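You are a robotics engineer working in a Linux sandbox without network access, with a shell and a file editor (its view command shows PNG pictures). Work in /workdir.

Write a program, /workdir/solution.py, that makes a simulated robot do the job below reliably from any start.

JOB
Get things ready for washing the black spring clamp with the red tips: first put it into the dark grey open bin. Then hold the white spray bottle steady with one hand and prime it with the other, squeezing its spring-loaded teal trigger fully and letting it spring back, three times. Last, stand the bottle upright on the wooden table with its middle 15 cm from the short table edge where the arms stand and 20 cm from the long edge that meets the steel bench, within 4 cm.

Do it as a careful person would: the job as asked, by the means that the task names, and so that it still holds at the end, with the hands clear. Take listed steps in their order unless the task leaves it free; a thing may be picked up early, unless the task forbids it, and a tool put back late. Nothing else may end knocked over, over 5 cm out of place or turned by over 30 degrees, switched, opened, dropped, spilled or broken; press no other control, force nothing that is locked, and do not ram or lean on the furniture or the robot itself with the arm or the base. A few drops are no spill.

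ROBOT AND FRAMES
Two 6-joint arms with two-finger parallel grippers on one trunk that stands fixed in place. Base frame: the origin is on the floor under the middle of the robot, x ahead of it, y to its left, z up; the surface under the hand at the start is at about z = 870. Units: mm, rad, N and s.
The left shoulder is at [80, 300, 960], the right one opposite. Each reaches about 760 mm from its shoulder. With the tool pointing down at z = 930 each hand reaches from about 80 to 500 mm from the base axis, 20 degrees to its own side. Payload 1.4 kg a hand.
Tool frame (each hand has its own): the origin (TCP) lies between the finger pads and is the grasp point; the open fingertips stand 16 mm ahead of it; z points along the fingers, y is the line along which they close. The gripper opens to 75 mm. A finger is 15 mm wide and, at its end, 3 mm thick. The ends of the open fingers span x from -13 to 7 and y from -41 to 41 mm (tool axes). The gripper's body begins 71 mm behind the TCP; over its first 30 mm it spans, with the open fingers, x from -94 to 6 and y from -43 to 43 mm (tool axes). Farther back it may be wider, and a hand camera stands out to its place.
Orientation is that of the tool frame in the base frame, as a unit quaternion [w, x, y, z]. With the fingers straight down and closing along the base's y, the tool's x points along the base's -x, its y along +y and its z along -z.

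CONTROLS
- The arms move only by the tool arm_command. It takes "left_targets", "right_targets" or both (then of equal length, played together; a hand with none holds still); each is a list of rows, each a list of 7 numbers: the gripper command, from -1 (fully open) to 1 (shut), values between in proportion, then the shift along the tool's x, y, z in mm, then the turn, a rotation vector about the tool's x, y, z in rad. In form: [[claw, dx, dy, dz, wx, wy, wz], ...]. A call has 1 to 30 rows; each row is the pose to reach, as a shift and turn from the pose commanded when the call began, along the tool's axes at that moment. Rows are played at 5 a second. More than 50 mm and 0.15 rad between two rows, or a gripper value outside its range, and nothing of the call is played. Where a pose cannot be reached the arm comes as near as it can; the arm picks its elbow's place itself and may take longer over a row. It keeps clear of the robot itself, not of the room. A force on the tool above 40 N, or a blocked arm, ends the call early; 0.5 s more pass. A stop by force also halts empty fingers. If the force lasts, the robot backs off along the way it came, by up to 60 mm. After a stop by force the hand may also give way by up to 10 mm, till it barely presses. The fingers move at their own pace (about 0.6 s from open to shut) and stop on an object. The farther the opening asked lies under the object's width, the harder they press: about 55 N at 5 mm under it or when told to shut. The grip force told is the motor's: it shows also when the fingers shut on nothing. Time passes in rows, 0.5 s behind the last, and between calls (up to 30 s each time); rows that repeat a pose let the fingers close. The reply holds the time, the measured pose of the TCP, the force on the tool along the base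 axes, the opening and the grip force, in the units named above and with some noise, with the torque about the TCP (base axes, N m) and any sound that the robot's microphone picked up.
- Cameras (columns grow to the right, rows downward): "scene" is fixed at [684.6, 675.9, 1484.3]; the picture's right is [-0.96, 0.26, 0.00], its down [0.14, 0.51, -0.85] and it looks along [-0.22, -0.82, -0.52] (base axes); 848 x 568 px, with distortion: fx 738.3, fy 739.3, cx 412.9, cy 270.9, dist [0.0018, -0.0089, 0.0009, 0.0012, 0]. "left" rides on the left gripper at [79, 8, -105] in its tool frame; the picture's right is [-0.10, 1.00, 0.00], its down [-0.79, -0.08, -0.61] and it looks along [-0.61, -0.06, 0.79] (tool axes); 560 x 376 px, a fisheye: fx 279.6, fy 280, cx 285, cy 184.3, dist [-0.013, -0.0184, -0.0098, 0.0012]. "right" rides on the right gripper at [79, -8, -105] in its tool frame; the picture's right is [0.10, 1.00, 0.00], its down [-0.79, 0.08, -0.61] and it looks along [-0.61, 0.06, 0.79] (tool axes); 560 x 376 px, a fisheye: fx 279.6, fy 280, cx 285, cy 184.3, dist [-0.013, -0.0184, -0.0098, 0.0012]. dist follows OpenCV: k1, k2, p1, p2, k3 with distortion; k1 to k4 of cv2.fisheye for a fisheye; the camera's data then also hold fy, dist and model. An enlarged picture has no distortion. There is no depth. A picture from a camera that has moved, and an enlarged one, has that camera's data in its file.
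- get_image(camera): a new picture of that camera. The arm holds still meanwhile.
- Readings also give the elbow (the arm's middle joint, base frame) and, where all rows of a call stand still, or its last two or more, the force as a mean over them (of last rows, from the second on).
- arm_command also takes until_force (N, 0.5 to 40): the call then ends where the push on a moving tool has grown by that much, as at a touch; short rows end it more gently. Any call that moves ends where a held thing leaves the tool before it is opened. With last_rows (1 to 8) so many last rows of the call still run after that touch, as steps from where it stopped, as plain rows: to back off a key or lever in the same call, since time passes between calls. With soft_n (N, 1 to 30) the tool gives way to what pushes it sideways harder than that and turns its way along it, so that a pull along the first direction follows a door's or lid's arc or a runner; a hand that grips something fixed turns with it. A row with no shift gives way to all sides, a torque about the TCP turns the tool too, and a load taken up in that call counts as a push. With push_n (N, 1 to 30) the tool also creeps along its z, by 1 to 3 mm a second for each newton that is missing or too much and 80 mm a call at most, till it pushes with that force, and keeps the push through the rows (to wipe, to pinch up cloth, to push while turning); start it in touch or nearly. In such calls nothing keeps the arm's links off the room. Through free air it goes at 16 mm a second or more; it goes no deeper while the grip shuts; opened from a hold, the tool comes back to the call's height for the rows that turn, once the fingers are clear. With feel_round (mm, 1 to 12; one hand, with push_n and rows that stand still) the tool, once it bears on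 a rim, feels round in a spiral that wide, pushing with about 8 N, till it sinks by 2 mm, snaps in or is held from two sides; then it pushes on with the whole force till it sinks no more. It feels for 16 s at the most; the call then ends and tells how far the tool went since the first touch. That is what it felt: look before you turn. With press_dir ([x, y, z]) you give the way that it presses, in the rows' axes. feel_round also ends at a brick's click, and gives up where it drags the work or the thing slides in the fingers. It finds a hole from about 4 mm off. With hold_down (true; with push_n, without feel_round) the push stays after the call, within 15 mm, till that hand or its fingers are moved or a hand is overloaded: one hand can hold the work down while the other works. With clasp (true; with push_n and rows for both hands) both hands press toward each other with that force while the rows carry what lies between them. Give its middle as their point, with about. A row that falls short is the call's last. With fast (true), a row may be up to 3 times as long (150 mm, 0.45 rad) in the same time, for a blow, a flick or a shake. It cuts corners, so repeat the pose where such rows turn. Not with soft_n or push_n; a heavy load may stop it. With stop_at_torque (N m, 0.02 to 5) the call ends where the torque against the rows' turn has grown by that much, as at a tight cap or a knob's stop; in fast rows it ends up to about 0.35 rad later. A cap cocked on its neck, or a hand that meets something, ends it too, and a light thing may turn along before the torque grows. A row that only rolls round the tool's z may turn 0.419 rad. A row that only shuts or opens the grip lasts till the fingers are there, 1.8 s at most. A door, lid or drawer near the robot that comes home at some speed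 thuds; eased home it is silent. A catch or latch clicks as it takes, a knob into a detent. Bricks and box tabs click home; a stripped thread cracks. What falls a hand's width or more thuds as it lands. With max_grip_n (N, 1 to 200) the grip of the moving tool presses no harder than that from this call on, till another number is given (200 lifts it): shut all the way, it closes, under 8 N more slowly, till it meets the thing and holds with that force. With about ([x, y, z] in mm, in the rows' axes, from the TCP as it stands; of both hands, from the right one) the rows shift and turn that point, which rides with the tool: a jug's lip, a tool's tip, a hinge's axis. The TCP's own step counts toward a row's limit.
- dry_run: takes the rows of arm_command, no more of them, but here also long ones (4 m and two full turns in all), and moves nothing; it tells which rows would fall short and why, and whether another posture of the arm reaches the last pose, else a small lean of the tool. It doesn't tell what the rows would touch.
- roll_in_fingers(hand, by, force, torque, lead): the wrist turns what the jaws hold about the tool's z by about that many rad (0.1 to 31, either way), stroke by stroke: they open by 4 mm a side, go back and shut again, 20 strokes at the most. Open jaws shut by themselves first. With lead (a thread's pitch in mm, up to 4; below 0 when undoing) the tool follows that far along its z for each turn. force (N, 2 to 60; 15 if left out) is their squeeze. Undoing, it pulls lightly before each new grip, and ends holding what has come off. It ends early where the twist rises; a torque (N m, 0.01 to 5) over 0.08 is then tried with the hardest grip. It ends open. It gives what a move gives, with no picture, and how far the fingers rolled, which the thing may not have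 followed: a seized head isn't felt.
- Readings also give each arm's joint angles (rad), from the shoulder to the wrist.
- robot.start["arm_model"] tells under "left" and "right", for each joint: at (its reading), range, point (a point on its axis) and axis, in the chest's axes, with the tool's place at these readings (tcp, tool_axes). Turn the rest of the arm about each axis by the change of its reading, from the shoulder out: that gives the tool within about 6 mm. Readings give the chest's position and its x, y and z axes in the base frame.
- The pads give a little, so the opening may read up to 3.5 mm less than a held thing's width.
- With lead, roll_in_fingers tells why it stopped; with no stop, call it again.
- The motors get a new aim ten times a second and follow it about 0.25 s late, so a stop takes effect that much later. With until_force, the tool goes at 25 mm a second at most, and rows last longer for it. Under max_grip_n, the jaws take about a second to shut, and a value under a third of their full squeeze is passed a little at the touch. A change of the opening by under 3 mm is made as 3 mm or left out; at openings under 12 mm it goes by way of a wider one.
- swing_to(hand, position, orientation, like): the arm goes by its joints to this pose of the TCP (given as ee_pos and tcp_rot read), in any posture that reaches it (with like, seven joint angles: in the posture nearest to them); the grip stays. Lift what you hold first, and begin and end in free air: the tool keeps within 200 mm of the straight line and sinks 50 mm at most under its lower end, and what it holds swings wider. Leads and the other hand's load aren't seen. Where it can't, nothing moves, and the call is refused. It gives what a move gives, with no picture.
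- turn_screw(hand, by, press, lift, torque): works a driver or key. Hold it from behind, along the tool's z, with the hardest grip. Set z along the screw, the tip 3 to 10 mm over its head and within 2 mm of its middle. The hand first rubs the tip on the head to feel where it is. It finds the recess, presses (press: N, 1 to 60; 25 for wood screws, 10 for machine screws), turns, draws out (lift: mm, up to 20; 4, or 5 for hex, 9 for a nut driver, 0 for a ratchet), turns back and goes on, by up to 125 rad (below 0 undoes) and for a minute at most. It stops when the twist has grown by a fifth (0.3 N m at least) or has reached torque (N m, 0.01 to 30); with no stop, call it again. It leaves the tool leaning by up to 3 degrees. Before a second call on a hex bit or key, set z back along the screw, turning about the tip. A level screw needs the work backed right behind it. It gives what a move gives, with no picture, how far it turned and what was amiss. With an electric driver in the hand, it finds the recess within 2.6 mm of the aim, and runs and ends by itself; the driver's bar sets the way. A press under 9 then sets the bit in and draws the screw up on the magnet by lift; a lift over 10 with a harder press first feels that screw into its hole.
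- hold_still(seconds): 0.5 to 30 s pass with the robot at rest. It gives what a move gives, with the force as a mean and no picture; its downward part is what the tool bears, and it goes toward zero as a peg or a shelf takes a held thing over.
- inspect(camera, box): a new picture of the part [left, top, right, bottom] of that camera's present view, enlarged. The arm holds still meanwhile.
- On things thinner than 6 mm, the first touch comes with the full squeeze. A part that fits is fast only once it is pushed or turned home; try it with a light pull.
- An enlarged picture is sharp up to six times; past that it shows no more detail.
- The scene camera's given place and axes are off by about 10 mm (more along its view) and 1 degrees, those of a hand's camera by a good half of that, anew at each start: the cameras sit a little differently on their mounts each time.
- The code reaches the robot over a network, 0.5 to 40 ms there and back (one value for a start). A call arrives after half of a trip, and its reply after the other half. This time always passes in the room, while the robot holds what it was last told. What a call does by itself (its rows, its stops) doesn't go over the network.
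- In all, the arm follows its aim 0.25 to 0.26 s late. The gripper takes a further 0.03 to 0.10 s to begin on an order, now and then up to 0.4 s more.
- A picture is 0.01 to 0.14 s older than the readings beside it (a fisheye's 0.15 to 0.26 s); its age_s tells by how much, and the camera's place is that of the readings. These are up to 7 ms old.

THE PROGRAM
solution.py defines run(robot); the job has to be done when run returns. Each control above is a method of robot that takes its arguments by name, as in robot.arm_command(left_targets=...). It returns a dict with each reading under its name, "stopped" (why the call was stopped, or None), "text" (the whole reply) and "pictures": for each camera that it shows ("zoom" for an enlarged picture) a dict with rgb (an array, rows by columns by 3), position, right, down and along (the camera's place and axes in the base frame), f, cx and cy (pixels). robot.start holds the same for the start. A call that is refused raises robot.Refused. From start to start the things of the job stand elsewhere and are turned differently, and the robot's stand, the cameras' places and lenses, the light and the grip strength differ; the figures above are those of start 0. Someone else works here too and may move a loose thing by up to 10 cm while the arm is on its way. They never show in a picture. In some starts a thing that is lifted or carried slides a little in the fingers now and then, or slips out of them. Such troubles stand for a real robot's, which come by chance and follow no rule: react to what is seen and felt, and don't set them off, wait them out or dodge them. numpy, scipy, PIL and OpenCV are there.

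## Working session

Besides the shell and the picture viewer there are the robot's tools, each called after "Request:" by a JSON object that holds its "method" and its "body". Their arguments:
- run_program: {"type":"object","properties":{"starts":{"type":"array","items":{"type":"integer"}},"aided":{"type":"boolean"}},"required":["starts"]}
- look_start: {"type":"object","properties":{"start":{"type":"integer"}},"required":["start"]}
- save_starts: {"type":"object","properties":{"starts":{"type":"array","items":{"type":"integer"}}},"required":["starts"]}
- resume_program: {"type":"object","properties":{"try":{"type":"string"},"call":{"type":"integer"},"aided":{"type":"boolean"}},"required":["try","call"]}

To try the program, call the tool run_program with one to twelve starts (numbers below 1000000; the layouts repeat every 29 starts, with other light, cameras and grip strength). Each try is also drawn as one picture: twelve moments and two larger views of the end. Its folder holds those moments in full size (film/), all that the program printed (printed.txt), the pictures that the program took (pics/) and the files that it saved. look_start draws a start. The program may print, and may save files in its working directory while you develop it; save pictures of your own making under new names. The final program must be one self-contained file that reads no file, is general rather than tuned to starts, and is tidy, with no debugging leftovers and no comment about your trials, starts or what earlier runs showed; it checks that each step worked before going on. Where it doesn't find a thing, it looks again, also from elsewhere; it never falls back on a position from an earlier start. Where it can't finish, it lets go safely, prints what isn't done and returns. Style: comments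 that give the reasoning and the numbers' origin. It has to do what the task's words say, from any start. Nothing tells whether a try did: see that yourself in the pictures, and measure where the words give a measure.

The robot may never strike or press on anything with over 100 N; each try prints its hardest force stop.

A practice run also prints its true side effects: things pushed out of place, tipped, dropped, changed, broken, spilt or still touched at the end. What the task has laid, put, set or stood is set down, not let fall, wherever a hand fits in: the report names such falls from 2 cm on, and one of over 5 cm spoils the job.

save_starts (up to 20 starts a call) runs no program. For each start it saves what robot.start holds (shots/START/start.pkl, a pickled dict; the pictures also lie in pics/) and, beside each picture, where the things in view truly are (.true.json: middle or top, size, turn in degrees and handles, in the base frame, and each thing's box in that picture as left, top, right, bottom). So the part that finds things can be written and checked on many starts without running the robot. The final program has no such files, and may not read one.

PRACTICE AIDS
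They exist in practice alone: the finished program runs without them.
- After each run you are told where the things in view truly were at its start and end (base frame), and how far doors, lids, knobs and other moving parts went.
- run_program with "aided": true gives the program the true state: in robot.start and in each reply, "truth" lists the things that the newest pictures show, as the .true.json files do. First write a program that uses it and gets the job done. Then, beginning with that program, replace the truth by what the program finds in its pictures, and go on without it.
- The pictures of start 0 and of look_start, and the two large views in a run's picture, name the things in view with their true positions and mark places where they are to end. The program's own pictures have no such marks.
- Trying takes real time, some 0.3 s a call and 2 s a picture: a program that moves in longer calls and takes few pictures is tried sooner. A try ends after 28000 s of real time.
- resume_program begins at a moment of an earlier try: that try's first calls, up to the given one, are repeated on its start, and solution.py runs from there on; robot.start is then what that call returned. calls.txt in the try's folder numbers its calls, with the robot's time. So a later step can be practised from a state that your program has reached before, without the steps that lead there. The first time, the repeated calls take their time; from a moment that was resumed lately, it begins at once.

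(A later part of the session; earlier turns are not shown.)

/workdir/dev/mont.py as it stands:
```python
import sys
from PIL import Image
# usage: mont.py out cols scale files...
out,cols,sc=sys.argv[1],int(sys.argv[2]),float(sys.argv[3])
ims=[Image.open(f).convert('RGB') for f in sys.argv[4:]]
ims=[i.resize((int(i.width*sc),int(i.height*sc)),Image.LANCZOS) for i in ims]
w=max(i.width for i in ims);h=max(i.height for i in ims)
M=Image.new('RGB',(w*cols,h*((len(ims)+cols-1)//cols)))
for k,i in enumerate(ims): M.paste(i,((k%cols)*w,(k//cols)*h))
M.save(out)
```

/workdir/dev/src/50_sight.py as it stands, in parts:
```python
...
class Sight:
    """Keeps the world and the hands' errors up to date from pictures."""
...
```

```bash
cd /workdir; cat dev/src/55_plan.py
```

```text
# ---------------------------------------------------------------- planning
# Costs are in millimetres of clearance. Poses are good to 2 or 3 mm after a close look, so less than
# 7 mm of clearance or of reach counts heavily, and a plan that costs over FEASIBLE is not used. One that
# costs over EASY is not used where a better one can be brought about.
FEASIBLE, EASY = 45.0, 28.0
# Where a hand is to go and how far open. choice holds the search's own values, for planning again;
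# drawback is a further cost that does not make a plan unsafe; end is where a drag ends.
Plan = namedtuple("Plan", "cost pose opening choice drawback end", defaults=[None, None, None, 0.0, None])


def tight(room, wanted=20.0):
    """The cost of having only so much room."""
    return 0.4 * short_of(room, wanted) + 3 * short_of(room, 7) + 10 * short_of(room, 3)


def over_table(T, parts):
    """Batch: the height of the parts' lowest corner."""
    return apply(T, np.vstack(parts))[..., 2].min(-1) - TABLE_Z


# Where the clamp can be pinched as it lies: place along it, its width there, the opening to come with, and
# a cost that grows with the distance from its weight, which is at the waist.
CLAMP_SITES = (-12, 54, 75, 3), (1, 49, 75, 0), (14, 45, 73, 2.5), (26, 41, 69, 7)
PINCH_RANGES = (-0.8, 0.8), (-0.14, 0.14), (0.5, 1.7), (-6, 6)  # skew, tilt, dip (rad) and offset aside
TIP_HEIGHT = 2.5  # of the lower fingertip over the table; the clamp is 16.5 high
HEAD_GRIP_HEIGHT = 254.0  # the middle of the bottle's head
LANDS_SHORT = 14.0  # the bottle's weight bends the wrist, so it hangs some 3 degrees aslant, foot toward the robot
STAND_OFF = 60.0  # the fingers are clear of the bottle from this far back
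GOAL = np.array([150.0, 200.0, 0.0])  # from the table's short edge and from its bench edge


class Planner:
    """Chooses poses and ways that the arms can reach and that keep clear of everything known."""

    def __init__(self, world, hands):
        self.world, self.hands, self.hand_room = world, hands, HandRoom()
        self.corner = None  # the table's pose, once it is measured
        # What has been used so far: if it has to be done again, then in another way.
        self.pinches_tried = []  # as (site, way)
        self.spots_tried = []  # where the bottle has stood for priming
        self.drags_left = 10
        self.wall_margin = 4.0  # for the error in how the clamp sits in the jaws

    def solids(self, without):
        """What stands on the table, but for the named things, as (shape, pose)."""
        world = self.world
        things = [(world.bodies[name].shape, world[name]) for name in world.things() if name not in without]
        return things + ([] if self.corner is None else [(CLUTTER, self.corner)])

    def obstacles(self, without):
        """Points on all things and hands but the named ones."""
        clouds = [apply(T, shape.cloud) for shape, T in self.solids(without)]
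        clouds += [apply(hand.T @ T, shape.cloud)
                   for hand in self.hands if hand.side not in without for shape, T in hand.parts(0)]
        return np.vstack(clouds + [np.zeros((1, 3))])

    def room(self, T, width, points):
        """Batch: the hand's clearance from the points, and that of its body and camera from the table."""
        return np.minimum(self.hand_room(T, width, points), over_table(T, PALM + CAMERA))

    def load_room(self, shape, T, without=()):
        """Batch: clearance of a carried shape from the other things."""
        points = apply(T, shape.cloud[::len(shape.cloud) // 150])
        return np.min([other.distance(place, points, FAR).min(-1) for other, place in self.solids(without)], axis=0)

    def clearance(self, hand, q, points):
        """Batch: the least clearance of a hand, its load and its wrist with the arm at joints q."""
        T, wrist = hand.poses(q), hand.kin.links(q)[2]
        rooms = [self.room(T, hand.width, points), T[:, 2, 3] - TABLE_Z]
        if hand.load:
            shape, held = hand.load
            rooms += [self.load_room(shape, T @ held), over_table(T @ held, shape.corners)]
        # The wrist and the pitch joint's housing, as balls.
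        for centre in (wrist[:, :3, 3], apply(wrist, -WRIST_LINK * UP)):
            rooms.append(np.linalg.norm(centre[:, None] - points[::5], axis=2).min(1) - 45)
        return np.min(rooms, axis=0)

    def clear_of_all(self, hand, T, wanted, up=0):
        """T, drawn in till it is within reach, and raised by up or till the hand has the wanted clearance."""
        inward = (hand.kin.root - T[:3, 3]) * [1, 1, 0]
        drawn = pose(T[:3, :3], T[:3, 3] + np.outer(np.linspace(0, 0.2, 40), inward))
        q = hand.raised(hand.joints(drawn[np.argmax(np.minimum(hand.solve(drawn)[1], 5))]), np.arange(up, 300, 10))
        return hand.poses(q[np.argmax(np.minimum(self.clearance(hand, q, self.obstacles([hand.side])), wanted))])

    def route(self, hand, q):
        """A joint path to q through free air: straight if there is room, else over as high an arch as it takes."""
        points, best = self.obstacles([hand.side]), (np.inf, None)
        for up, down in ((0, 0), (0, 50), (50, 0), (60, 60), (120, 120), (200, 200), (300, 300)):
            vias = hand.q, hand.raised(hand.q, up), hand.raised(q, down), q
            path = np.vstack([np.linspace(a, b, 25) for a, b in zip(vias, vias[1:])])
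            room = self.clearance(hand, path, points)
            # On the way, 25 mm covers the arm's lag and its unknown error. Near the ends it has what it has.
            along = np.r_[0, np.cumsum(np.linalg.norm(np.diff(hand.poses(path)[:, :3, 3], axis=0), axis=1))]
            wanted = np.minimum(25, np.minimum(room[0] + 0.15 * along, room[-1] + 0.15 * (along[-1] - along)) - 3)
            lack = np.max(wanted - room)
            if np.all(path[:, 1] > hand.kin.low[1]) and lack < best[0] - 1:
                best = lack, path
            if best[0] <= 0:
                break
        if best[0] > 10 or room[-1] < 0:
            raise Failed(f"there is no free way for the {hand.side} hand")
        return best[1]

    @staticmethod
    def pinch_pose(clamp, site, way, skew, tilt, dip, aside):
        """Batch: the hand at one of the clamp's sites, pointing toward one end of it or the other."""
        along, _, opening, _ = CLAMP_SITES[site]
        R = turn(2, skew + way * np.pi / 2) @ turn(0, tilt) @ turn(1, np.pi / 2 + dip)
        place = np.stack([aside, along + 0 * aside, 0 * aside], -1) - R @ PAD
        tips = box((4, -3), (-opening / 2 - 3, opening / 2 + 3), [14.5])
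        place[..., 2] = TIP_HEIGHT - (R[..., 2, :] @ tips.T).min(-1)
        return clamp @ pose(R, place)

    def pinch_cost(self, hand, points, clamp, site, way, skew, tilt, dip, aside):
        """Batch: the cost of such a pinch among the obstacles' points."""
        _, _, opening, price = CLAMP_SITES[site]
        T = self.pinch_pose(clamp, site, way, skew, tilt, dip, aside)
        q, reach = hand.solve(T)
        # Skewed jaws turn the clamp as they close. Tilted ones leave one fingertip higher on its side.
        turned = short_of(CLAMP_TAPER, abs(skew))
        total = (price + tight(reach, 15) + 3 * abs(skew) + 25 * turned + 0.3 * abs(aside)
                 + 1.2 * short_of(3, (opening - 13) * abs(tilt)))
        ok = total < 2 * FEASIBLE
        total[~ok] += 100
        if ok.any():
            above = hand.poses(hand.raised(q[ok], 25))
            total[ok] += tight(np.minimum(self.room(T[ok], opening, points), self.room(above, opening, points)))
            total[ok] += 2 * short_of(self.hand_room((inverse(clamp) @ T)[ok], opening, CLAMP_WEDGE.cloud), 7)
        return total

    def pinch_at(self, hand, site, way, earlier=None):
        """The best pinch of the clamp by one site and way."""
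        clamp, points = self.world["clamp"], self.obstacles([hand.side, "clamp"])
        choice, least = minimise(partial(self.pinch_cost, hand, points, clamp, site, way), PINCH_RANGES, 1000, earlier)
        return Plan(least, self.pinch_pose(clamp, site, way, *choice), CLAMP_SITES[site][2], (site, way, choice))

    def pinch(self, hand):
        """How to take the clamp so that it can also be laid low into the bin."""
        def with_release(plan):
            site, way, _ = plan.choice
            release = self.release_of(hand, pinched(inverse(plan.pose) @ self.world["clamp"]), CLAMP_SITES[site][1])
            repeats = self.pinches_tried.count((site, way))
            return plan.cost + short_of(25, plan.cost) + release.cost + release.drawback + 6 * repeats

        plans = sorted((self.pinch_at(hand, site, way) for site in range(len(CLAMP_SITES)) for way in (-1, 1)),
                       key=lambda plan: plan.cost)
        return min((plan for plan in plans[:4] if plan.cost < FEASIBLE), key=with_release, default=plans[0])

    def dragged(self, along, askew, length):
        """Batch: the clamp's pose when a point on its axis has been drawn so far over the table, at an angle to
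        that axis. It swings in behind the point like a cart, the more slowly the nearer that is to its middle."""
        left = 2 * np.arctan(np.tan(askew / 2) * np.exp(-length * along / (along ** 2 + CLAMP.radius ** 2)))
        R = turn(2, askew - left)
        place = along[:, None] * ([0, 1, 0] - R[..., 1]) + length[:, None] * turn(2, askew)[..., 1]
        return self.world["clamp"] @ pose(R, place)

    def drag_by(self, hand, along, askew, length, earlier=None):
        """How to press shut fingertips on that point and draw it as far along that way as the hand has room."""
        clamp, points = self.world["clamp"], self.obstacles([hand.side, "clamp"])
        ahead = clamp[:3, :3] @ turn(2, askew)[:, 1]
        # They slip by up to a quarter of the way, so they begin behind the axis. 19 mm up, their corners touch.
        start = apply(clamp, [0, along, 19]) - 5 * ahead
        bearing = np.arctan2(*(start - hand.kin.root)[1::-1])

        def poses(stage, drawn, heading, dip, roll, veering, dipping):
            R = aimed(bearing + heading + stage * drawn * veering, dip + stage * drawn * dipping, roll)
            return pose(R, start + np.multiply.outer(stage * drawn, ahead) - R @ [3, 0, 16])

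        def drawback(drawn):
            return 25 * (1 - drawn / length)

        def cost(drawn, *angles):
            stages = [poses(stage, drawn, *angles) for stage in (0, 0.25, 0.5, 0.75, 1)]
            # The fingertips hold only when the hand lies on its side. Their narrow edges slide.
            upright = 5 * short_of(abs(angles[2]), 1.5) + 100 * short_of(abs(angles[2]), 1.08)
            reach = np.min([hand.solve(T)[1] for T in stages], axis=0)
            total = tight(reach, 12) + drawback(drawn) + 300 * np.hypot(*angles[3:]) + upright
            ok = total < 2 * FEASIBLE
            total[~ok] += 300
            if ok.any():
                total[ok] += tight(np.min([self.room(T[ok], 0, points) for T in stages], axis=0) + 2)
            return total

        # On the way the hand may veer and dip, by so many rad a millimetre.
        searches = [((20, length), (-0.7, 0.7), (0.25, 1.2), rolls, (-0.006, 0.006), (-0.002, 0.007))
                    for rolls in ((-1.9, -0.95), (0.95, 1.9)) if earlier is None or earlier[3] * rolls[0] > 0]
        choice, least = min((minimise(cost, ranges, 5000, earlier) for ranges in searches), key=lambda found: found[1])
        price = drawback(choice[0])
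        return Plan(least - price, poses(0, *choice), 0.0, (along, askew, length, choice), price, poses(1, *choice))

    def drag(self, hand):
        """How to draw a clamp that cannot be pinched as it lies toward a place where it can."""
        points = self.obstacles([hand.side, "clamp"])

        def cost(site, way, along, askew, length, *pinch):
            total = self.pinch_cost(hand, points, self.dragged(along, askew, length), site, way, *pinch) + 0.08 * length
            total += 3 * short_of(along * np.cos(askew), -20)  # a cart that is pushed swings out by chance
            ok = total < 3 * FEASIBLE
            total[~ok] += 100
            if ok.any():  # to brush a neighbour does no harm, to shove it does
                stages = [self.dragged(along[ok], askew[ok], share * length[ok]) for share in np.linspace(0.2, 1, 5)]
                total[ok] += 2 * np.sum([short_of(self.load_room(CLAMP, T, ["clamp"]), 4) for T in stages], axis=0)
            return total

        # The best point to draw it by may be one that the hand cannot get at. Then each part of it has its turn.
        plans = [Plan(np.inf)]
        for alongs in ((-45, 42), (34, 42), (-45, 10)):
            for sector in np.linspace((-4, -3), (3, 4), 8) * np.pi / 4:
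                ranges = alongs, sector, (25, 150), (-0.5, 0.5), PINCH_RANGES[1], (0.62, 1.2), PINCH_RANGES[3]
                goals = [minimise(partial(cost, *grasp), ranges, 4000) for grasp in ((3, -1), (1, -1), (1, 1))]
                goal, price = min(goals, key=lambda found: found[1])
                if price < 2 * FEASIBLE:
                    plan = self.drag_by(hand, *goal[:3])
                    plans.append(plan._replace(drawback=plan.drawback + price))
            if min(plan.cost + plan.drawback for plan in plans) < 2 * EASY:
                break
        return min(plans, key=lambda plan: plan.cost + plan.drawback + 100 * (plan.cost > FEASIBLE))

    def pinch_or_drag(self, hand, earlier=None):
        """A pinch, unless it is hard and a drag makes for an easier one. An earlier plan is kept if the clamp
        is still there and the plan still about as good."""
        if earlier:
            again = self.pinch_at(hand, *earlier.choice) if earlier.end is None else self.drag_by(hand, *earlier.choice)
            if again.cost < min(earlier.cost + 10, FEASIBLE) and gap(again.pose, earlier.pose)[0] < 25:
                return again
        pinch = self.pinch(hand)
        hardness = pinch.cost + 3 * len(self.pinches_tried)
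        if hardness < EASY or not self.drags_left:
            return pinch
        drag = self.drag(hand)
        return drag if drag.cost < FEASIBLE and (drag.drawback < hardness - 5 or pinch.cost > FEASIBLE) else pinch

    def release_of(self, hand, held, width, earlier=None):
        """How to lay a clamp that is so held into the bin. The arm is too short to point straight down into a
        far bin, so the hand leans over the rim and gets as low as that allows."""
        bin_, points = self.world["bin"], self.obstacles([hand.side, "clamp"])
        corners, middle = apply(held, np.vstack(CLAMP.corners)), apply(held, CLAMP.middle)
        bearing = np.arctan2(*(bin_[:3, 3] - hand.kin.root)[1::-1])
        floor, opening = TABLE_Z + BIN_WALL, min(width + 12, FULL_OPENING)

        def poses(x, y, height, heading, dip, roll):
            R = aimed(bearing + heading, dip, roll)
            place = apply(bin_, np.stack([x, y, 0 * x], -1)) - R @ middle
            place[..., 2] = floor + height - (R[..., 2, :] @ corners.T).min(-1)
            return pose(R, place)

        def drawback(T, height):
            """The job wants falls under 2 cm and allows none over 5. The lowest point counts, and the middle."""
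            fall = apply(T, middle)[..., 2] - floor - CLAMP.middle[2]
            return 0.2 * (fall + height + short_of(17, fall) + short_of(17, height)) + 0.6 * short_of(42, fall)

        def cost(x, y, height, *turns):
            T = poses(x, y, height, *turns)
            q, reach = hand.solve(T)
            stages = [T] + [hand.poses(hand.raised(q, up)) for up in (30, 60)]
            walls = np.full(len(T), FAR)
            for stage in stages:
                inside = apply(inverse(bin_) @ stage, corners)
                gaps = (np.array(BIN_HALF) - BIN_WALL - abs(inside[..., :2])).min(-1)
                walls = np.minimum(walls, (gaps + short_of(BIN_HEIGHT, inside[..., 2])).min(-1))
            total = tight(reach, 10) + tight(walls - self.wall_margin, 12) + drawback(T, height)
            ok = total < 4 * FEASIBLE
            total[~ok] += 300
            if ok.any():
                total[ok] += tight(np.min([self.room(stage[ok], opening, points) for stage in stages], axis=0), 12)
            return total

        ranges = (-25, 25), (-25, 25), (2, 60), (-1.2, 1.2), (0.2, 1.7), (-1.0, 1.0)
        choice, least = minimise(cost, ranges, 5000, earlier)
        T = poses(*choice)
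        return Plan(least - drawback(T, choice[2]), T, opening, choice, drawback(T, choice[2]))

    def release(self, hand, earlier=None):
        return self.release_of(hand, hand.load[1], hand.width, earlier and earlier.choice)

    def head_grip(self, hand, earlier=None):
        """How to take the bottle. The jaws take its head from the nozzle's side and from a little above. So it
        hangs upright by its own weight, and the trigger below stays free."""
        bottle, points = self.world["bottle"], self.obstacles([hand.side, "bottle"])
        own = apply(bottle, BOTTLE.cloud[BOTTLE.cloud[:, 2] > 100])
        to_goal = self.spot(*GOAL[:2], np.pi) @ inverse(bottle)  # the same grip is to reach that far

        def poses(skew, dip, forward):
            place = np.stack([forward, 0 * forward, HEAD_GRIP_HEIGHT + 0 * forward], -1)
            return bottle @ pose(aimed(np.pi + skew, dip), place) @ shift(5, 0, -5)

        def cost(skew, dip, forward):
            T = poses(skew, dip, forward)
            return (tight(hand.solve(T)[1], 25) + tight(hand.solve(to_goal @ T)[1], 15)
                    + tight(self.room(T, FULL_OPENING, points), 30) + tight(self.hand_room(T, FULL_OPENING, own), 9)
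                    + 20 * abs(skew) + 15 * abs(dip - 0.5) + 0.4 * forward)

        choice, least = minimise(cost, ((-0.5, 0.5), (-0.3, 1.2), (0, 25)), 500, earlier and earlier.choice)
        return Plan(least, poses(*choice), FULL_OPENING, choice)

    @staticmethod
    def squeeze_pose(dip):
        """Batch: the priming hand in the bottle's frame. It comes from the side and slightly from below, under
        the other hand, with its jaws round the back of the collar and the trigger's lower end."""
        return pose(aimed(np.pi / 2, dip), [(TRIGGER_FRONT - COLLAR_RADIUS) / 2, -4, 200])

    def squeeze(self, hand, earlier=None):
        """How to get at the trigger while the other hand holds the head."""
        bottle = self.world["bottle"]
        head = apply(bottle, BOTTLE.cloud[BOTTLE.cloud[:, 2] > 226])
        points = np.vstack([self.obstacles([hand.side, "bottle"]), head])

        def cost(dip):
            T = bottle @ self.squeeze_pose(dip)
            reach = np.minimum(hand.solve(T)[1], hand.solve(T @ shift(z=-STAND_OFF))[1])
            return tight(reach) + tight(self.room(T, FULL_OPENING, points), 12) + 5 * abs(dip + 0.2)

        choice, least = minimise(cost, [(-0.45, 0)], 30, earlier and earlier.choice)
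        return Plan(least, bottle @ self.squeeze_pose(*choice), FULL_OPENING, choice)

    def on_way(self, spot, bulge, share):
        """Batch: the bottle's pose at a share of its way to a spot. The way bulges to the left by so many mm."""
        start, share = self.world["bottle"], np.asarray(share, float)
        step, turning = spot[..., :3, 3] - start[:3, 3], wrap(yaw_of(spot) - yaw_of(start))
        left = np.cross(UP, step) / (np.linalg.norm(step, axis=-1, keepdims=True) + 1)
        place = start[:3, 3] + share[..., None] * step + (4 * share * (1 - share) * bulge)[..., None] * left
        return pose(turn(2, yaw_of(start) + share * turning), place)

    def carrying(self, holder, spot, bulge, share):
        """Batch: the pose of the hand that holds the bottle on that way."""
        T = self.on_way(spot, bulge, share) @ inverse(self.world["bottle"]) @ holder.T
        outward = (T[..., :3, 3] - holder.kin.root) * [1, 1, 0]
        lead = LANDS_SHORT * np.asarray(share)[..., None] * outward / np.linalg.norm(outward, axis=-1, keepdims=True)
        return pose(T[..., :3, :3], T[..., :3, 3] + lead)

    def spot(self, x, y, yaw):
        """Batch: a pose on the table, measured from its corner."""
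        return self.corner @ pose(turn(2, yaw), np.stack([x, y, 0 * x], -1))

    def carry_cost(self, holder, spots, bulge):
        """Batch: the cost of carrying the held bottle to spots. It may pass close by a thing, but should stand free."""
        shares = np.linspace(1, 0, 6, endpoint=False)
        way = [self.on_way(spots, bulge, share) for share in shares]
        rooms = [self.load_room(BOTTLE, T, ["bottle"]) for T in way]
        reach = np.min([holder.solve(self.carrying(holder, spots, bulge, share))[1] for share in shares], axis=0)
        foot = BOTTLE.corners[0][:24]  # its lowest ring
        to_edge = np.min([apply(inverse(self.corner) @ T, foot)[..., :2].min((1, 2)) for T in way], axis=0)
        return (tight(reach, 15) + tight(rooms[0], 25) + 0.5 * tight(np.min(rooms, axis=0), 25)
                + tight(to_edge - 15, 25) + 0.03 * abs(bulge))

    def priming_spot(self, holder, squeezer):
        """Where to stand the held bottle so that both hands reach it. None if it will do as it stands."""
        here, points = inverse(self.corner) @ self.world["bottle"], self.obstacles(["left", "right", "bottle"])

        def cost(x, y, yaw, bulge):
            spots = self.spot(x, y, yaw)
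            to_goal, from_here = (np.hypot(x - place[0], y - place[1]) for place in (GOAL, here[:, 3]))
            # Well off its last place, since standing it there is a later step, but no farther than need be.
            total = short_of(to_goal, 75) + 0.01 * (to_goal + from_here)
            total += self.carry_cost(holder, spots, bulge) + 2 * abs(yaw - np.pi)
            total += sum(5 * (np.linalg.norm(spots[:, :3, 3] - place, axis=1) < 40) for place in self.spots_tried)
            for back in (0, -STAND_OFF - 30):
                T = spots @ self.squeeze_pose(-0.3) @ shift(z=back)
                total += tight(squeezer.solve(T)[1], 35) / 2 + tight(self.room(T, FULL_OPENING, points), 30) / 2
            return total

        (*spot, bulge), least = minimise(cost, ((50, 300), (50, 420), (np.pi - 0.6, np.pi + 1.2), (-80, 80)), 1000)
        if cost(*np.c_[[*here[:2, 3], yaw_of(here) % (2 * np.pi), 0]])[0] > min(least + 8, FEASIBLE):
            return Plan(least, self.spot(*spot), choice=bulge)
        return None

    def last_spot(self, holder):
        """Where to stand the held bottle in the end: at the goal, or as near to it as other things leave room."""
        def spots(off, bearing, yaw):
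            return self.spot(GOAL[0] + off * np.cos(bearing), GOAL[1] + off * np.sin(bearing), yaw)

        def cost(off, bearing, yaw, bulge):
            total = self.carry_cost(holder, spots(off, bearing, yaw), bulge)
            return total + 0.3 * off + 0.03 * off ** 2 + 5 * abs(yaw - np.pi)

        (*spot, bulge), least = minimise(cost, ((0, 28), (-4, 4), (np.pi - 1.2, np.pi + 1.2), (-80, 80)), 1000)
        return Plan(least - 0.03 * spot[0] ** 2, spots(*spot), choice=bulge)

    def viewpoint(self, hand, place):
        """A pose in free air from which the hand's camera looks down on a place as steeply as it can."""
        points, bearing = self.obstacles([hand.side]), np.arctan2(*(place - hand.kin.root)[1::-1])

        def poses(x, y, z, heading, dip, roll):
            return pose(aimed(bearing + heading, dip, roll), place + np.stack([x, y, z], -1) @ turn(2, bearing).T)

        def cost(*values):
            T = poses(*values)
            camera = T @ hand.mount
            x, y, z = apply(inverse(camera), place).T
            eye = camera[:, :3, 3] - place
            # The fingers hide the lower half of the picture, so the place is to show in the upper one.
            outside = short_of(0.55, abs(np.arctan2(x, z))) + short_of(0.1, abs(np.arctan2(y, z) + 0.25))
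            slant = np.linalg.norm(eye[:, :2], axis=1) / eye[:, 2]
            return (tight(hand.solve(T)[1]) + 2 * tight(self.room(T, hand.width, points), 40) + 200 * outside
                    + 40 * slant + 0.1 * abs(eye[:, 2] - 250) + 4 * abs(values[5]))

        ranges = (-250, 120), (-120, 120), (130, 330), (-0.7, 0.7), (0.3, 1.6), (-1.6, 1.6)
        return poses(*minimise(cost, ranges, 3000)[0])
```

```bash
cd /workdir; cut -c1-200 runs/050_start156/log.txt | head -90; python3 dev/mont.py /tmp/m.jpg 2 0.9 runs/050_start157/ov01.jpg runs/050_start157/ov02.jpg runs/050_start159/ov19.jpg runs/050_start159/ov20.jpg
```

```text
SURVEY
 look 1 scene None bo 87/349 bi 97/291 tu 100/223 bl 96/102 bl 87/92 cl 92/203  
   NEW bottle [691 -64 870|-179 0 0]
   NEW bin [693 115 870|36 0 -0]
   NEW tub [884 263 870|4 -0 -0]
   NEW block1 [647 284 870|11 0 -0]
   NEW block2 [836 373 870|171 -0 -0]
   NEW clamp [779 281 870|81 -0 -0]
   l #2 move 84 [404 299 970|179 14 179] miss [-0.6 -0.3  1.7] [ 0.1 -0.2 -0. ] F [ 1.  0. -1.] w 75.0
   r #3 move 82 [404 -297 966|-179 14 180] miss [-0.8  0.2  0.3] [0.  0.  0.1] F [ 2.  1. -1.] w 75.0
FIND_CORNER
   r #4 grip [0] w 0.0 gf 38.4 shift [-0.6  0.4  0.9] [-0.1 -0.  -0. ] R [403.5, -296.9, 967.0]
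   r #5 move 91 [409 -228 1027|-174 15 -180] miss [-1.3  1.6 -2.6] [-0.2  0.5 -0.2] F [-5. -1. -4.] w 0.0
 look 2 right None bo 100/67 bi 100/219 tu 100/31 bl 99/58 bl 100/38 cl? 22/9 err [ 8.7 -2.2  2.2] [-0.2 -2.5 -3.4] 
   NEW bottle [683 -69 870|180 0 -0]
   NEW bin [687 109 870|36 -0 -0]
   NEW tub [879 256 870|4 -0 -0]
 corner [462 -354 870|1 0 0] 0.78
   r #7 move 68 [409 -300 1030|-180 16 -180] miss [-0.7  0.1  0.3] [-0.  -0.3  0.1] F [3. 2. 1.] w 0.0
   l #8 move 144 [501 239 1058|171 25 -180] miss [ 1.  -1.1 -2.3] [ 0.1  0.7 -0.5] F [1. 1. 0.] w 75.0
 look 3 left None bo 77/223 bi 99/341 tu 98/115 bl 99/105 bl 100/45 cl 84/106 err [7.1 2.1 6.2] [-0.8 -6.   0.5] 
BIN_CLAMP
PICK_CLAMP
 drag 8+15 [727 287 895|-131 20 -111] [648 387 901|-92 15 -136] along 40 askew -45 len 136 drawn 136
   l #10 move 225 [681 321 964|-130 24 -108] miss [-0.8  2.  -1.4] [0.1 0.3 0.3] F [-2. -1.  1.] w 75.0
   l #11 grip [0.] w 0.0 gf 32.1 shift [-0.7  0.4 -2. ] [-0.3  0.1 -0.2] R [400.4, -296.5, 1028.5]
 look 4 left clamp bi 92/39 tu 82/188 bl 100/50 bl 99/124 cl 97/78 err [-5.   3.8 12.6] [ 1.2 -5.5  0.9] [774 274 870|81 -0 -0]
 drag 9+0 [727 287 895|-131 20 -110] [648 387 901|-93 15 -135] along 40 askew -45 len 136 drawn 136
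   l #13 move 71 [731 286 935|-130 23 -108] miss [ 1.  -1.6  4.8] [ 0.2 -0.1 -0.1] F [4. 2. 2.] w 0.0
 look 5 left clamp bi? 51/43 tu? 2/50 bl? 0/23 bl? 0/25 err [-4.7  4.4 13.5] [ 0.8 -5.6  0.9] [774 274 870|81 -0 -0]
 look 6 scene clamp bo 88/347 bi 96/383 tu 100/203 bl? 100/20 bl 91/47 cl 100/44  [775 273 870|81 -0 -0]
 drag 9+0 [728 286 895|-131 20 -110] [647 386 901|-93 15 -135] along 40 askew -45 len 136 drawn 136
   l #16 move 12 [731 288 924|-130 22 -109] miss [1.3 1.7 0.4] [ 0.  -0.1  0.3] F [ 4. -0.  2.] w 0.0
   l #17 move 7 [729 287 917|-131 21 -109] miss [-1.  -0.2 -2.2] [-0.2  0.3  0.1] F [-3. -1. -0.] w 0.0
   l #18 move 17 [729 287 900|-131 20 -109] miss [2.4 0.4 4.8] [-0.1 -0.8 -0.2] F [ 3. -0.  1.] w 0.0
 look 7 left clamp bl? 6/23 bl? 0/5 err [-4.5  4.3 12.9] [ 0.8 -5.6  0.9] [775 273 870|81 -0 -0]
 look 8 scene clamp bo 88/347 bi 96/384 tu 99/224 bl 100/33 bl 89/63 cl 93/101  [774 273 870|81 -0 -0]
DRAG_CLAMP
   r #22 hop 127 [648 386 901|-93 15 -134] w 0.0
   l #23 move 44 [647 389 946|-91 16 -131] miss [-4.9  2.2 -6.1] [-0.   1.4  0.6] F [ 2.  0. -2.] w 0.0
   l #24 move 67 [601 375 993|-92 17 -129] miss [-2.8 -2.   0.3] [ 0.2 -0.1 -0.3] F [ 3.  1. -1.] w 0.0
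 look 9 left clamp tu 89/53 bl 100/109 cl 97/136 err [-0.   4.1 16.1] [ 1.9 -5.3  1.5] [701 348 870|48 -0 -0]
 pinch 12 [676 369 887|150 48 175] (3, -1) [16.  3. 42.]
   l #26 move 35 [635 389 978|146 52 170] miss [-0.7  1.9 -0.4] [-0.1  0.   0.3] F [-7. -3. -2.] w 0.0
   l #27 grip [69] w 69.3 gf 0.0 shift [ 0.6  0.3 -0.5] [ 0.2  0.2 -0.3] R [399.9, -296.6, 1028.9]
 look 10 left clamp bo 86/163 bi 94/237 tu 99/185 bl 99/104 bl 100/105 cl 93/191 err [ 3.6  8.  12.8] [ 1.2 -5.3  0.1] [703 350 870|47 -0 -0]
 pinch 13 [678 371 887|152 47 176] (3, -1) [18.  3. 43.]
   l #29 move 72 [681 370 924|150 50 173] miss [-0.1 -1.8  1. ] [-0.1  0.   0.2] F [-3. -0.  2.] w 69.3
 look 11 left clamp bo 68/188 bi 96/112 tu 93/242 bl 100/94 bl 100/83 cl 99/151 err [ 3.4  8.5 11. ] [ 0.8 -5.4  0.3] [703 350 870|47 -0 -0]
 pinch 13 [678 370 887|152 47 176] (3, -1) [18.  3. 43.]
   l #31 move 7 [681 373 916|150 49 173] miss [-0.3  1.7 -0.2] [ 0.3  0.1 -0.2] F [-3. -2.  1.] w 69.3
   l #32 move 2 [681 371 914|150 50 173] miss [0.1 0.2 0.7] [ 0.1 -0.4 -0.2] F [ 0. -0.  2.] w 69.3
   l #33 move 22 [679 370 891|152 48 176] miss [ 0.7 -0.4  3.7] [-0.3 -0.3  0.2] F [-1. -1.  0.] w 69.3
 look 12 left clamp bo 68/138 bi 96/83 tu 94/168 bl 100/49 bl 100/42 cl 90/109 err [ 3.4  6.  10.3] [ 0.9 -5.3  0.1] [702 350 870|47 -0 -0]
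PINCH_CLAMP
   l #36 grip [ 0. 40.] w 40.2 gf 36.6 shift [ 0.  -0.6 -2.7] [-0.3  0.3 -0.1] R [400.0, -296.8, 1029.0]
   STOPPED stopped in row 6 (left hand): the held thing left the tool; the commanded pose is now the measured one
>>> Trouble: stopped in row 6 (left hand): the held thing left the tool; the commanded pose is now the measured one.
RECOVER
   l #38 grip [ 0. 40.] w 0.0 gf 38.7 shift [-0.5  1.1  0.1] [ 0.1 -0.   0.1] R [400.0, -296.8, 1029.0]
UNLOAD
   l #39 move 75 [682 368 999|143 56 165] miss [ 0.4  0.3 -2.4] [ 0.1 -0.   0. ] F [ 2. -0. -1.] w 0.0
 look 13 scene None bo 88/347 bi 94/198 tu 99/116 bl 69/48 cl 51/38  
   NEW clamp [778 -358 870|-121 -0 0]
   l #41 move 287 [411 301 1029|-180 16 -180] miss [ 0.6  1.4 -1.3] [ 0.1 -0.3  0. ] F [3. 1. 2.] w 0.0
   r #42 move 4 [410 -300 1027|180 15 180] miss [ 0.4 -0.7 -3.4] [ 0.1  0.6 -0.3] F [-4. -1. -3.] w 0.0
 look 14 scene None bo 87/304 bi 95/235 tu 100/232 bl 96/123 bl 88/93 cl 50/38  
BIN_CLAMP
CLAMP_IS_IN_BIN
 look 15 scene None bo 88/301 bi 94/235 tu 99/234 bl 96/123 bl 93/94 cl 50/38  
 red False
LOOK_INTO_BIN
   l #45 grip [0] w 0.0 gf 38.6 shift [-0.2 -0.1  0. ] [0. 0. 0.] R [402.2, -296.9, 1024.7]
   l #47 move 331 [669 100 1048|60 -1 127] miss [-0.1  0.3 -1.5] [-0.1  0.4 -0.1] F [-5.  2. -2.] w 0.0
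 look 16 left bin bo 82/182 bi 94/378 cl? 0/21 err [ 1.6 -2.  17.1] [-1.2 -4.8  0.4] [688 108 870|36 0 -0]
 red False
   l #50 move 338 [409 302 1031|-180 16 180] miss [-1.3  1.7  0.8] [ 0.2 -0.1  0.3] F [ 5. -0.  2.] w 0.0
PICK_CLAMP
 pinch 3408 [766 -342 889|159 60 -164] (0, 1) [-5. -8. 29.]
>>> Trouble: the left hand cannot get at the clamp.
RECOVER
 look 17 scene None bo 86/311 bi 94/244 tu 100/234 bl 95/123 bl 96/94 cl 53/38  
   l #52 move 4 [409 299 1028|180 15 -180] miss [-1.1 -1.  -1.6] [-0.1  0.6 -0.1] F [-3.  0. -2.] w 0.0
   r #53 move 4 [411 -299 1030|-180 16 -180] miss [1.  0.5 0.1] [-0.3 -0.3  0.2] F [ 2. -0.  1.] w 0.0
 look 18 scene None bo 87/310 bi 93/239 tu 100/234 bl 96/122 bl 96/94 cl 50/38  
BIN_CLAMP
CLAMP_IS_IN_BIN
 look 19 scene None bo 88/309 bi 93/238 tu 100/234 bl 96/122 bl 98/95 cl 50/38  
 red False
LOOK_INTO_BIN
```

View /tmp/m.jpg

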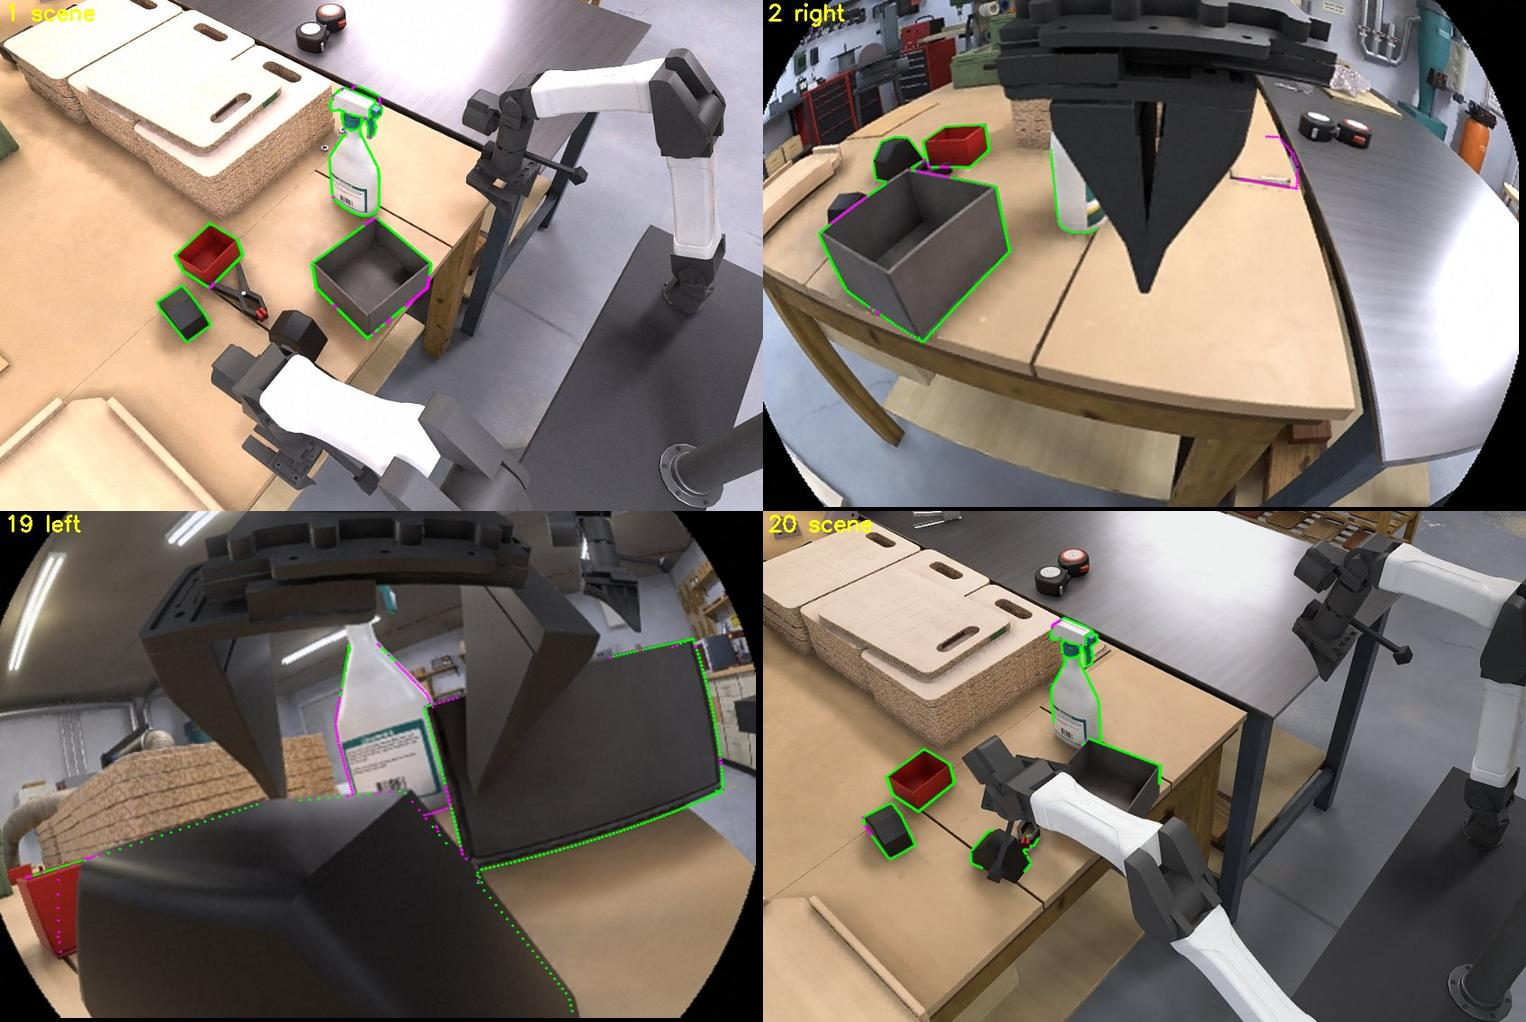

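```bash
cd /workdir
for d in runs/048_* runs/049_* runs/050_*; do echo $d $(stat -c %y $d/printed.txt | cut -c12-19) $(tail -1 $d/log.txt 2>/dev/null) $(wc -l < $d/calls.txt) $(tail -1 $d/calls.txt | cut -c1-40); done; cp -r dev/src dev/src_v7; cat dev/t_scene.py; cat dev/t_near.py
```

```text
runs/048_start145 06:40:09 119 119 274.0 s get_image
runs/048_start146 06:38:41 89 89 215.0 s get_image
runs/048_start147 06:38:53 91 91 223.0 s get_image
runs/048_start148 06:41:39 137 137 327.6 s get_image
runs/048_start149 06:38:37 87 87 206.6 s get_image
runs/048_start150 06:46:38 131 131 413.5 s get_image
runs/048_start151 06:43:03 156 156 364.8 s get_image
runs/048_start152 06:39:46 101 101 247.1 s get_image
runs/048_start153 06:38:33 86 86 213.0 s get_image
runs/048_start154 06:39:28 94 94 231.2 s get_image
runs/049_start141 09:00:10 cpu 36 101 101 245.3 s get_image
runs/049_start151 09:15:08 cpu 232 302 302 832.1 s get_image
runs/049_start152 09:22:11 cpu 781 212 212 701.3 s get_image
runs/050_start151 09:33:21 cpu 45 95 95 244.1 s get_image
runs/050_start152 09:32:33 cpu 41 89 89 228.1 s get_image
runs/050_start155 09:33:22 cpu 46 91 91 231.3 s get_image
runs/050_start156 09:36:53 cpu 112 145 145 352.3 s get_image
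runs/050_start157 09:37:48 cpu 173 124 124 346.3 s get_image
runs/050_start158 09:34:20 cpu 49 107 107 271.1 s get_image
runs/050_start159 09:43:13 cpu 270 154 154 463.8 s get_image
runs/050_start160 09:32:36 cpu 43 83 83 215.2 s get_image
runs/050_start161 09:32:28 cpu 42 83 83 209.0 s get_image
runs/050_start162 09:33:01 cpu 48 93 93 242.7 s arm_command
exec(open('/workdir/dev/lib.py').read())
def screens(st):
    out=[]
    for side in('left','right'):
        K=Kinematics(st,side);F=K.links(K.from_readings(st[side+'_joint angles']))
        out+=list(zip(LINKS,map(Body,F[:3])))+[(hand_shape(75,12),Body(F[3]))]
    return [(a,b,np.eye(4)) for a,b in out]
def scene_world(p,scr):
    W=World();W.screens=scr;cam=Body(camera_pose(p));W.put('scene',cam,spread(10,1));v=View(p,cam,np.eye(4))
    for n,(sh,key,per) in THINGS.items():
        W.adopt(v,n,sh,W.search(v,sh,key,per,WORK_AREA),.75 if sh is BLOCK else .5,20)
    W.fit(v,W.things(),(4,3,3))
    return W,v
def compare(W,v,tr):
    if 'block1' in W and (np.linalg.norm(W['block1'][:2,3]-tr['block1'][:2,3])>80):
        tr=dict(tr);tr['block1'],tr['block2']=tr['block2'],tr['block1']
    ref=np.median([W[n][:2,3]-tr[n][:2,3] for n in W.things()],0);o=f'off {ref.round()} '
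    for n in list(THINGS):
        if n not in W: o+=f'| {n[:2]} MISSING ';continue
        d=W[n][:2,3]-tr[n][:2,3]-ref;a=np.degrees(wrap(yaw_of(W[n])-yaw_of(tr[n]),THINGS[n][2] if n in THINGS else 6.3))
        s,c=W.support(v,n)
        o+=f'| {n[:2]} {d[0]:.0f},{d[1]:.0f},{a:.0f} {s*100:.0f}% '
    return o
if __name__=='__main__':
  for s in map(int,sys.argv[1:]):
    st=start(s);t=time.time();W,v=scene_world(st['pictures']['scene'],screens(st))
    print(s,compare(W,v,truth(s)),'%.1fs'%(time.time()-t),flush=True)
    save(f'/tmp/ov{s}.png',overlay(W,v,2))
# replay single left-hand pictures of run 040_start43 against a world from the scene camera
exec(open('/workdir/dev/lib.py').read())
D='/workdir/runs/040_start43/pics/'
st=start(43)
class R:
    start=st;nxt=None
    def get_image(s,camera): return {'pictures':{camera:s.nxt[camera]}}
r=R();hands=Hand(r,'left'),Hand(r,'right');S=Sight(r,hands);l=hands[0]
told=inverse(l.read)@camera_pose(st['pictures']['left'])
def setleft(p,w):
    l.read=camera_pose(p)@inverse(told);l.q=l.kin.solve(l.read)[0];l.width=w
r.nxt={'scene':load(D+'001_scene.png') if os.path.exists(D+'001_scene.png') else st['pictures']['scene']} if (os:=__import__('os')) else 0
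S.look()
p=load(D+'012_left.png');setleft(p,75);r.nxt['left']=p;S.look(l)
sc=sorted(glob.glob(D+'*_scene.png'))
# a scene picture with both hands parked, clamp at its last place
l.read=lookout(410,300);l.q=l.kin.solve(l.read)[0]
r.nxt['scene']=load(D+[f[-13:] for f in sc if int(f[-13:-10])>=132][0]);S.look();S.look()
print({n:S.world[n][:2,3].round() for n in S.world.things()},np.degrees(yaw_of(S.world['clamp'])).round())
S.world.forget('left');snap=S.world.snapshot();c0=S.world['clamp'];known=set(S.known)
_look=Sight.look
ims=[]
for n,w in ((107,69),(111,69),(119,69),(123,69),(136,69),(145,69),(148,69),(156,69),(160,69),(168,69),(172,69),(181,69),(190,69),(197,69),(200,69)):
    S.world.restore(snap);S.known=set(known)
    p=load(D+'%03d_left.png'%n);setleft(p,w);r.nxt['left']=p
    l.error=np.r_[6,1,1,np.radians([-1.2,-.4,1.1])]
    S.world.put('left',Body(l.T),spread(2.5,.7))
    S.look=lambda *a,**k:None
    v,sh=_look(S,l,'clamp');W=S.world
    print(n,'z%.0f'%l.T[2,3],' '.join('%s%s %.0f/%d'%(k[:2],'' if k in sh else '?',100*x[0],x[1]) for k in W.things() for x in [W.support(v,k)] if x[1]),'err',l.error[:3].round(),np.degrees(l.error[3:]).round(1),'clamp %.0f'%gap(c0,W['clamp'])[0])
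```

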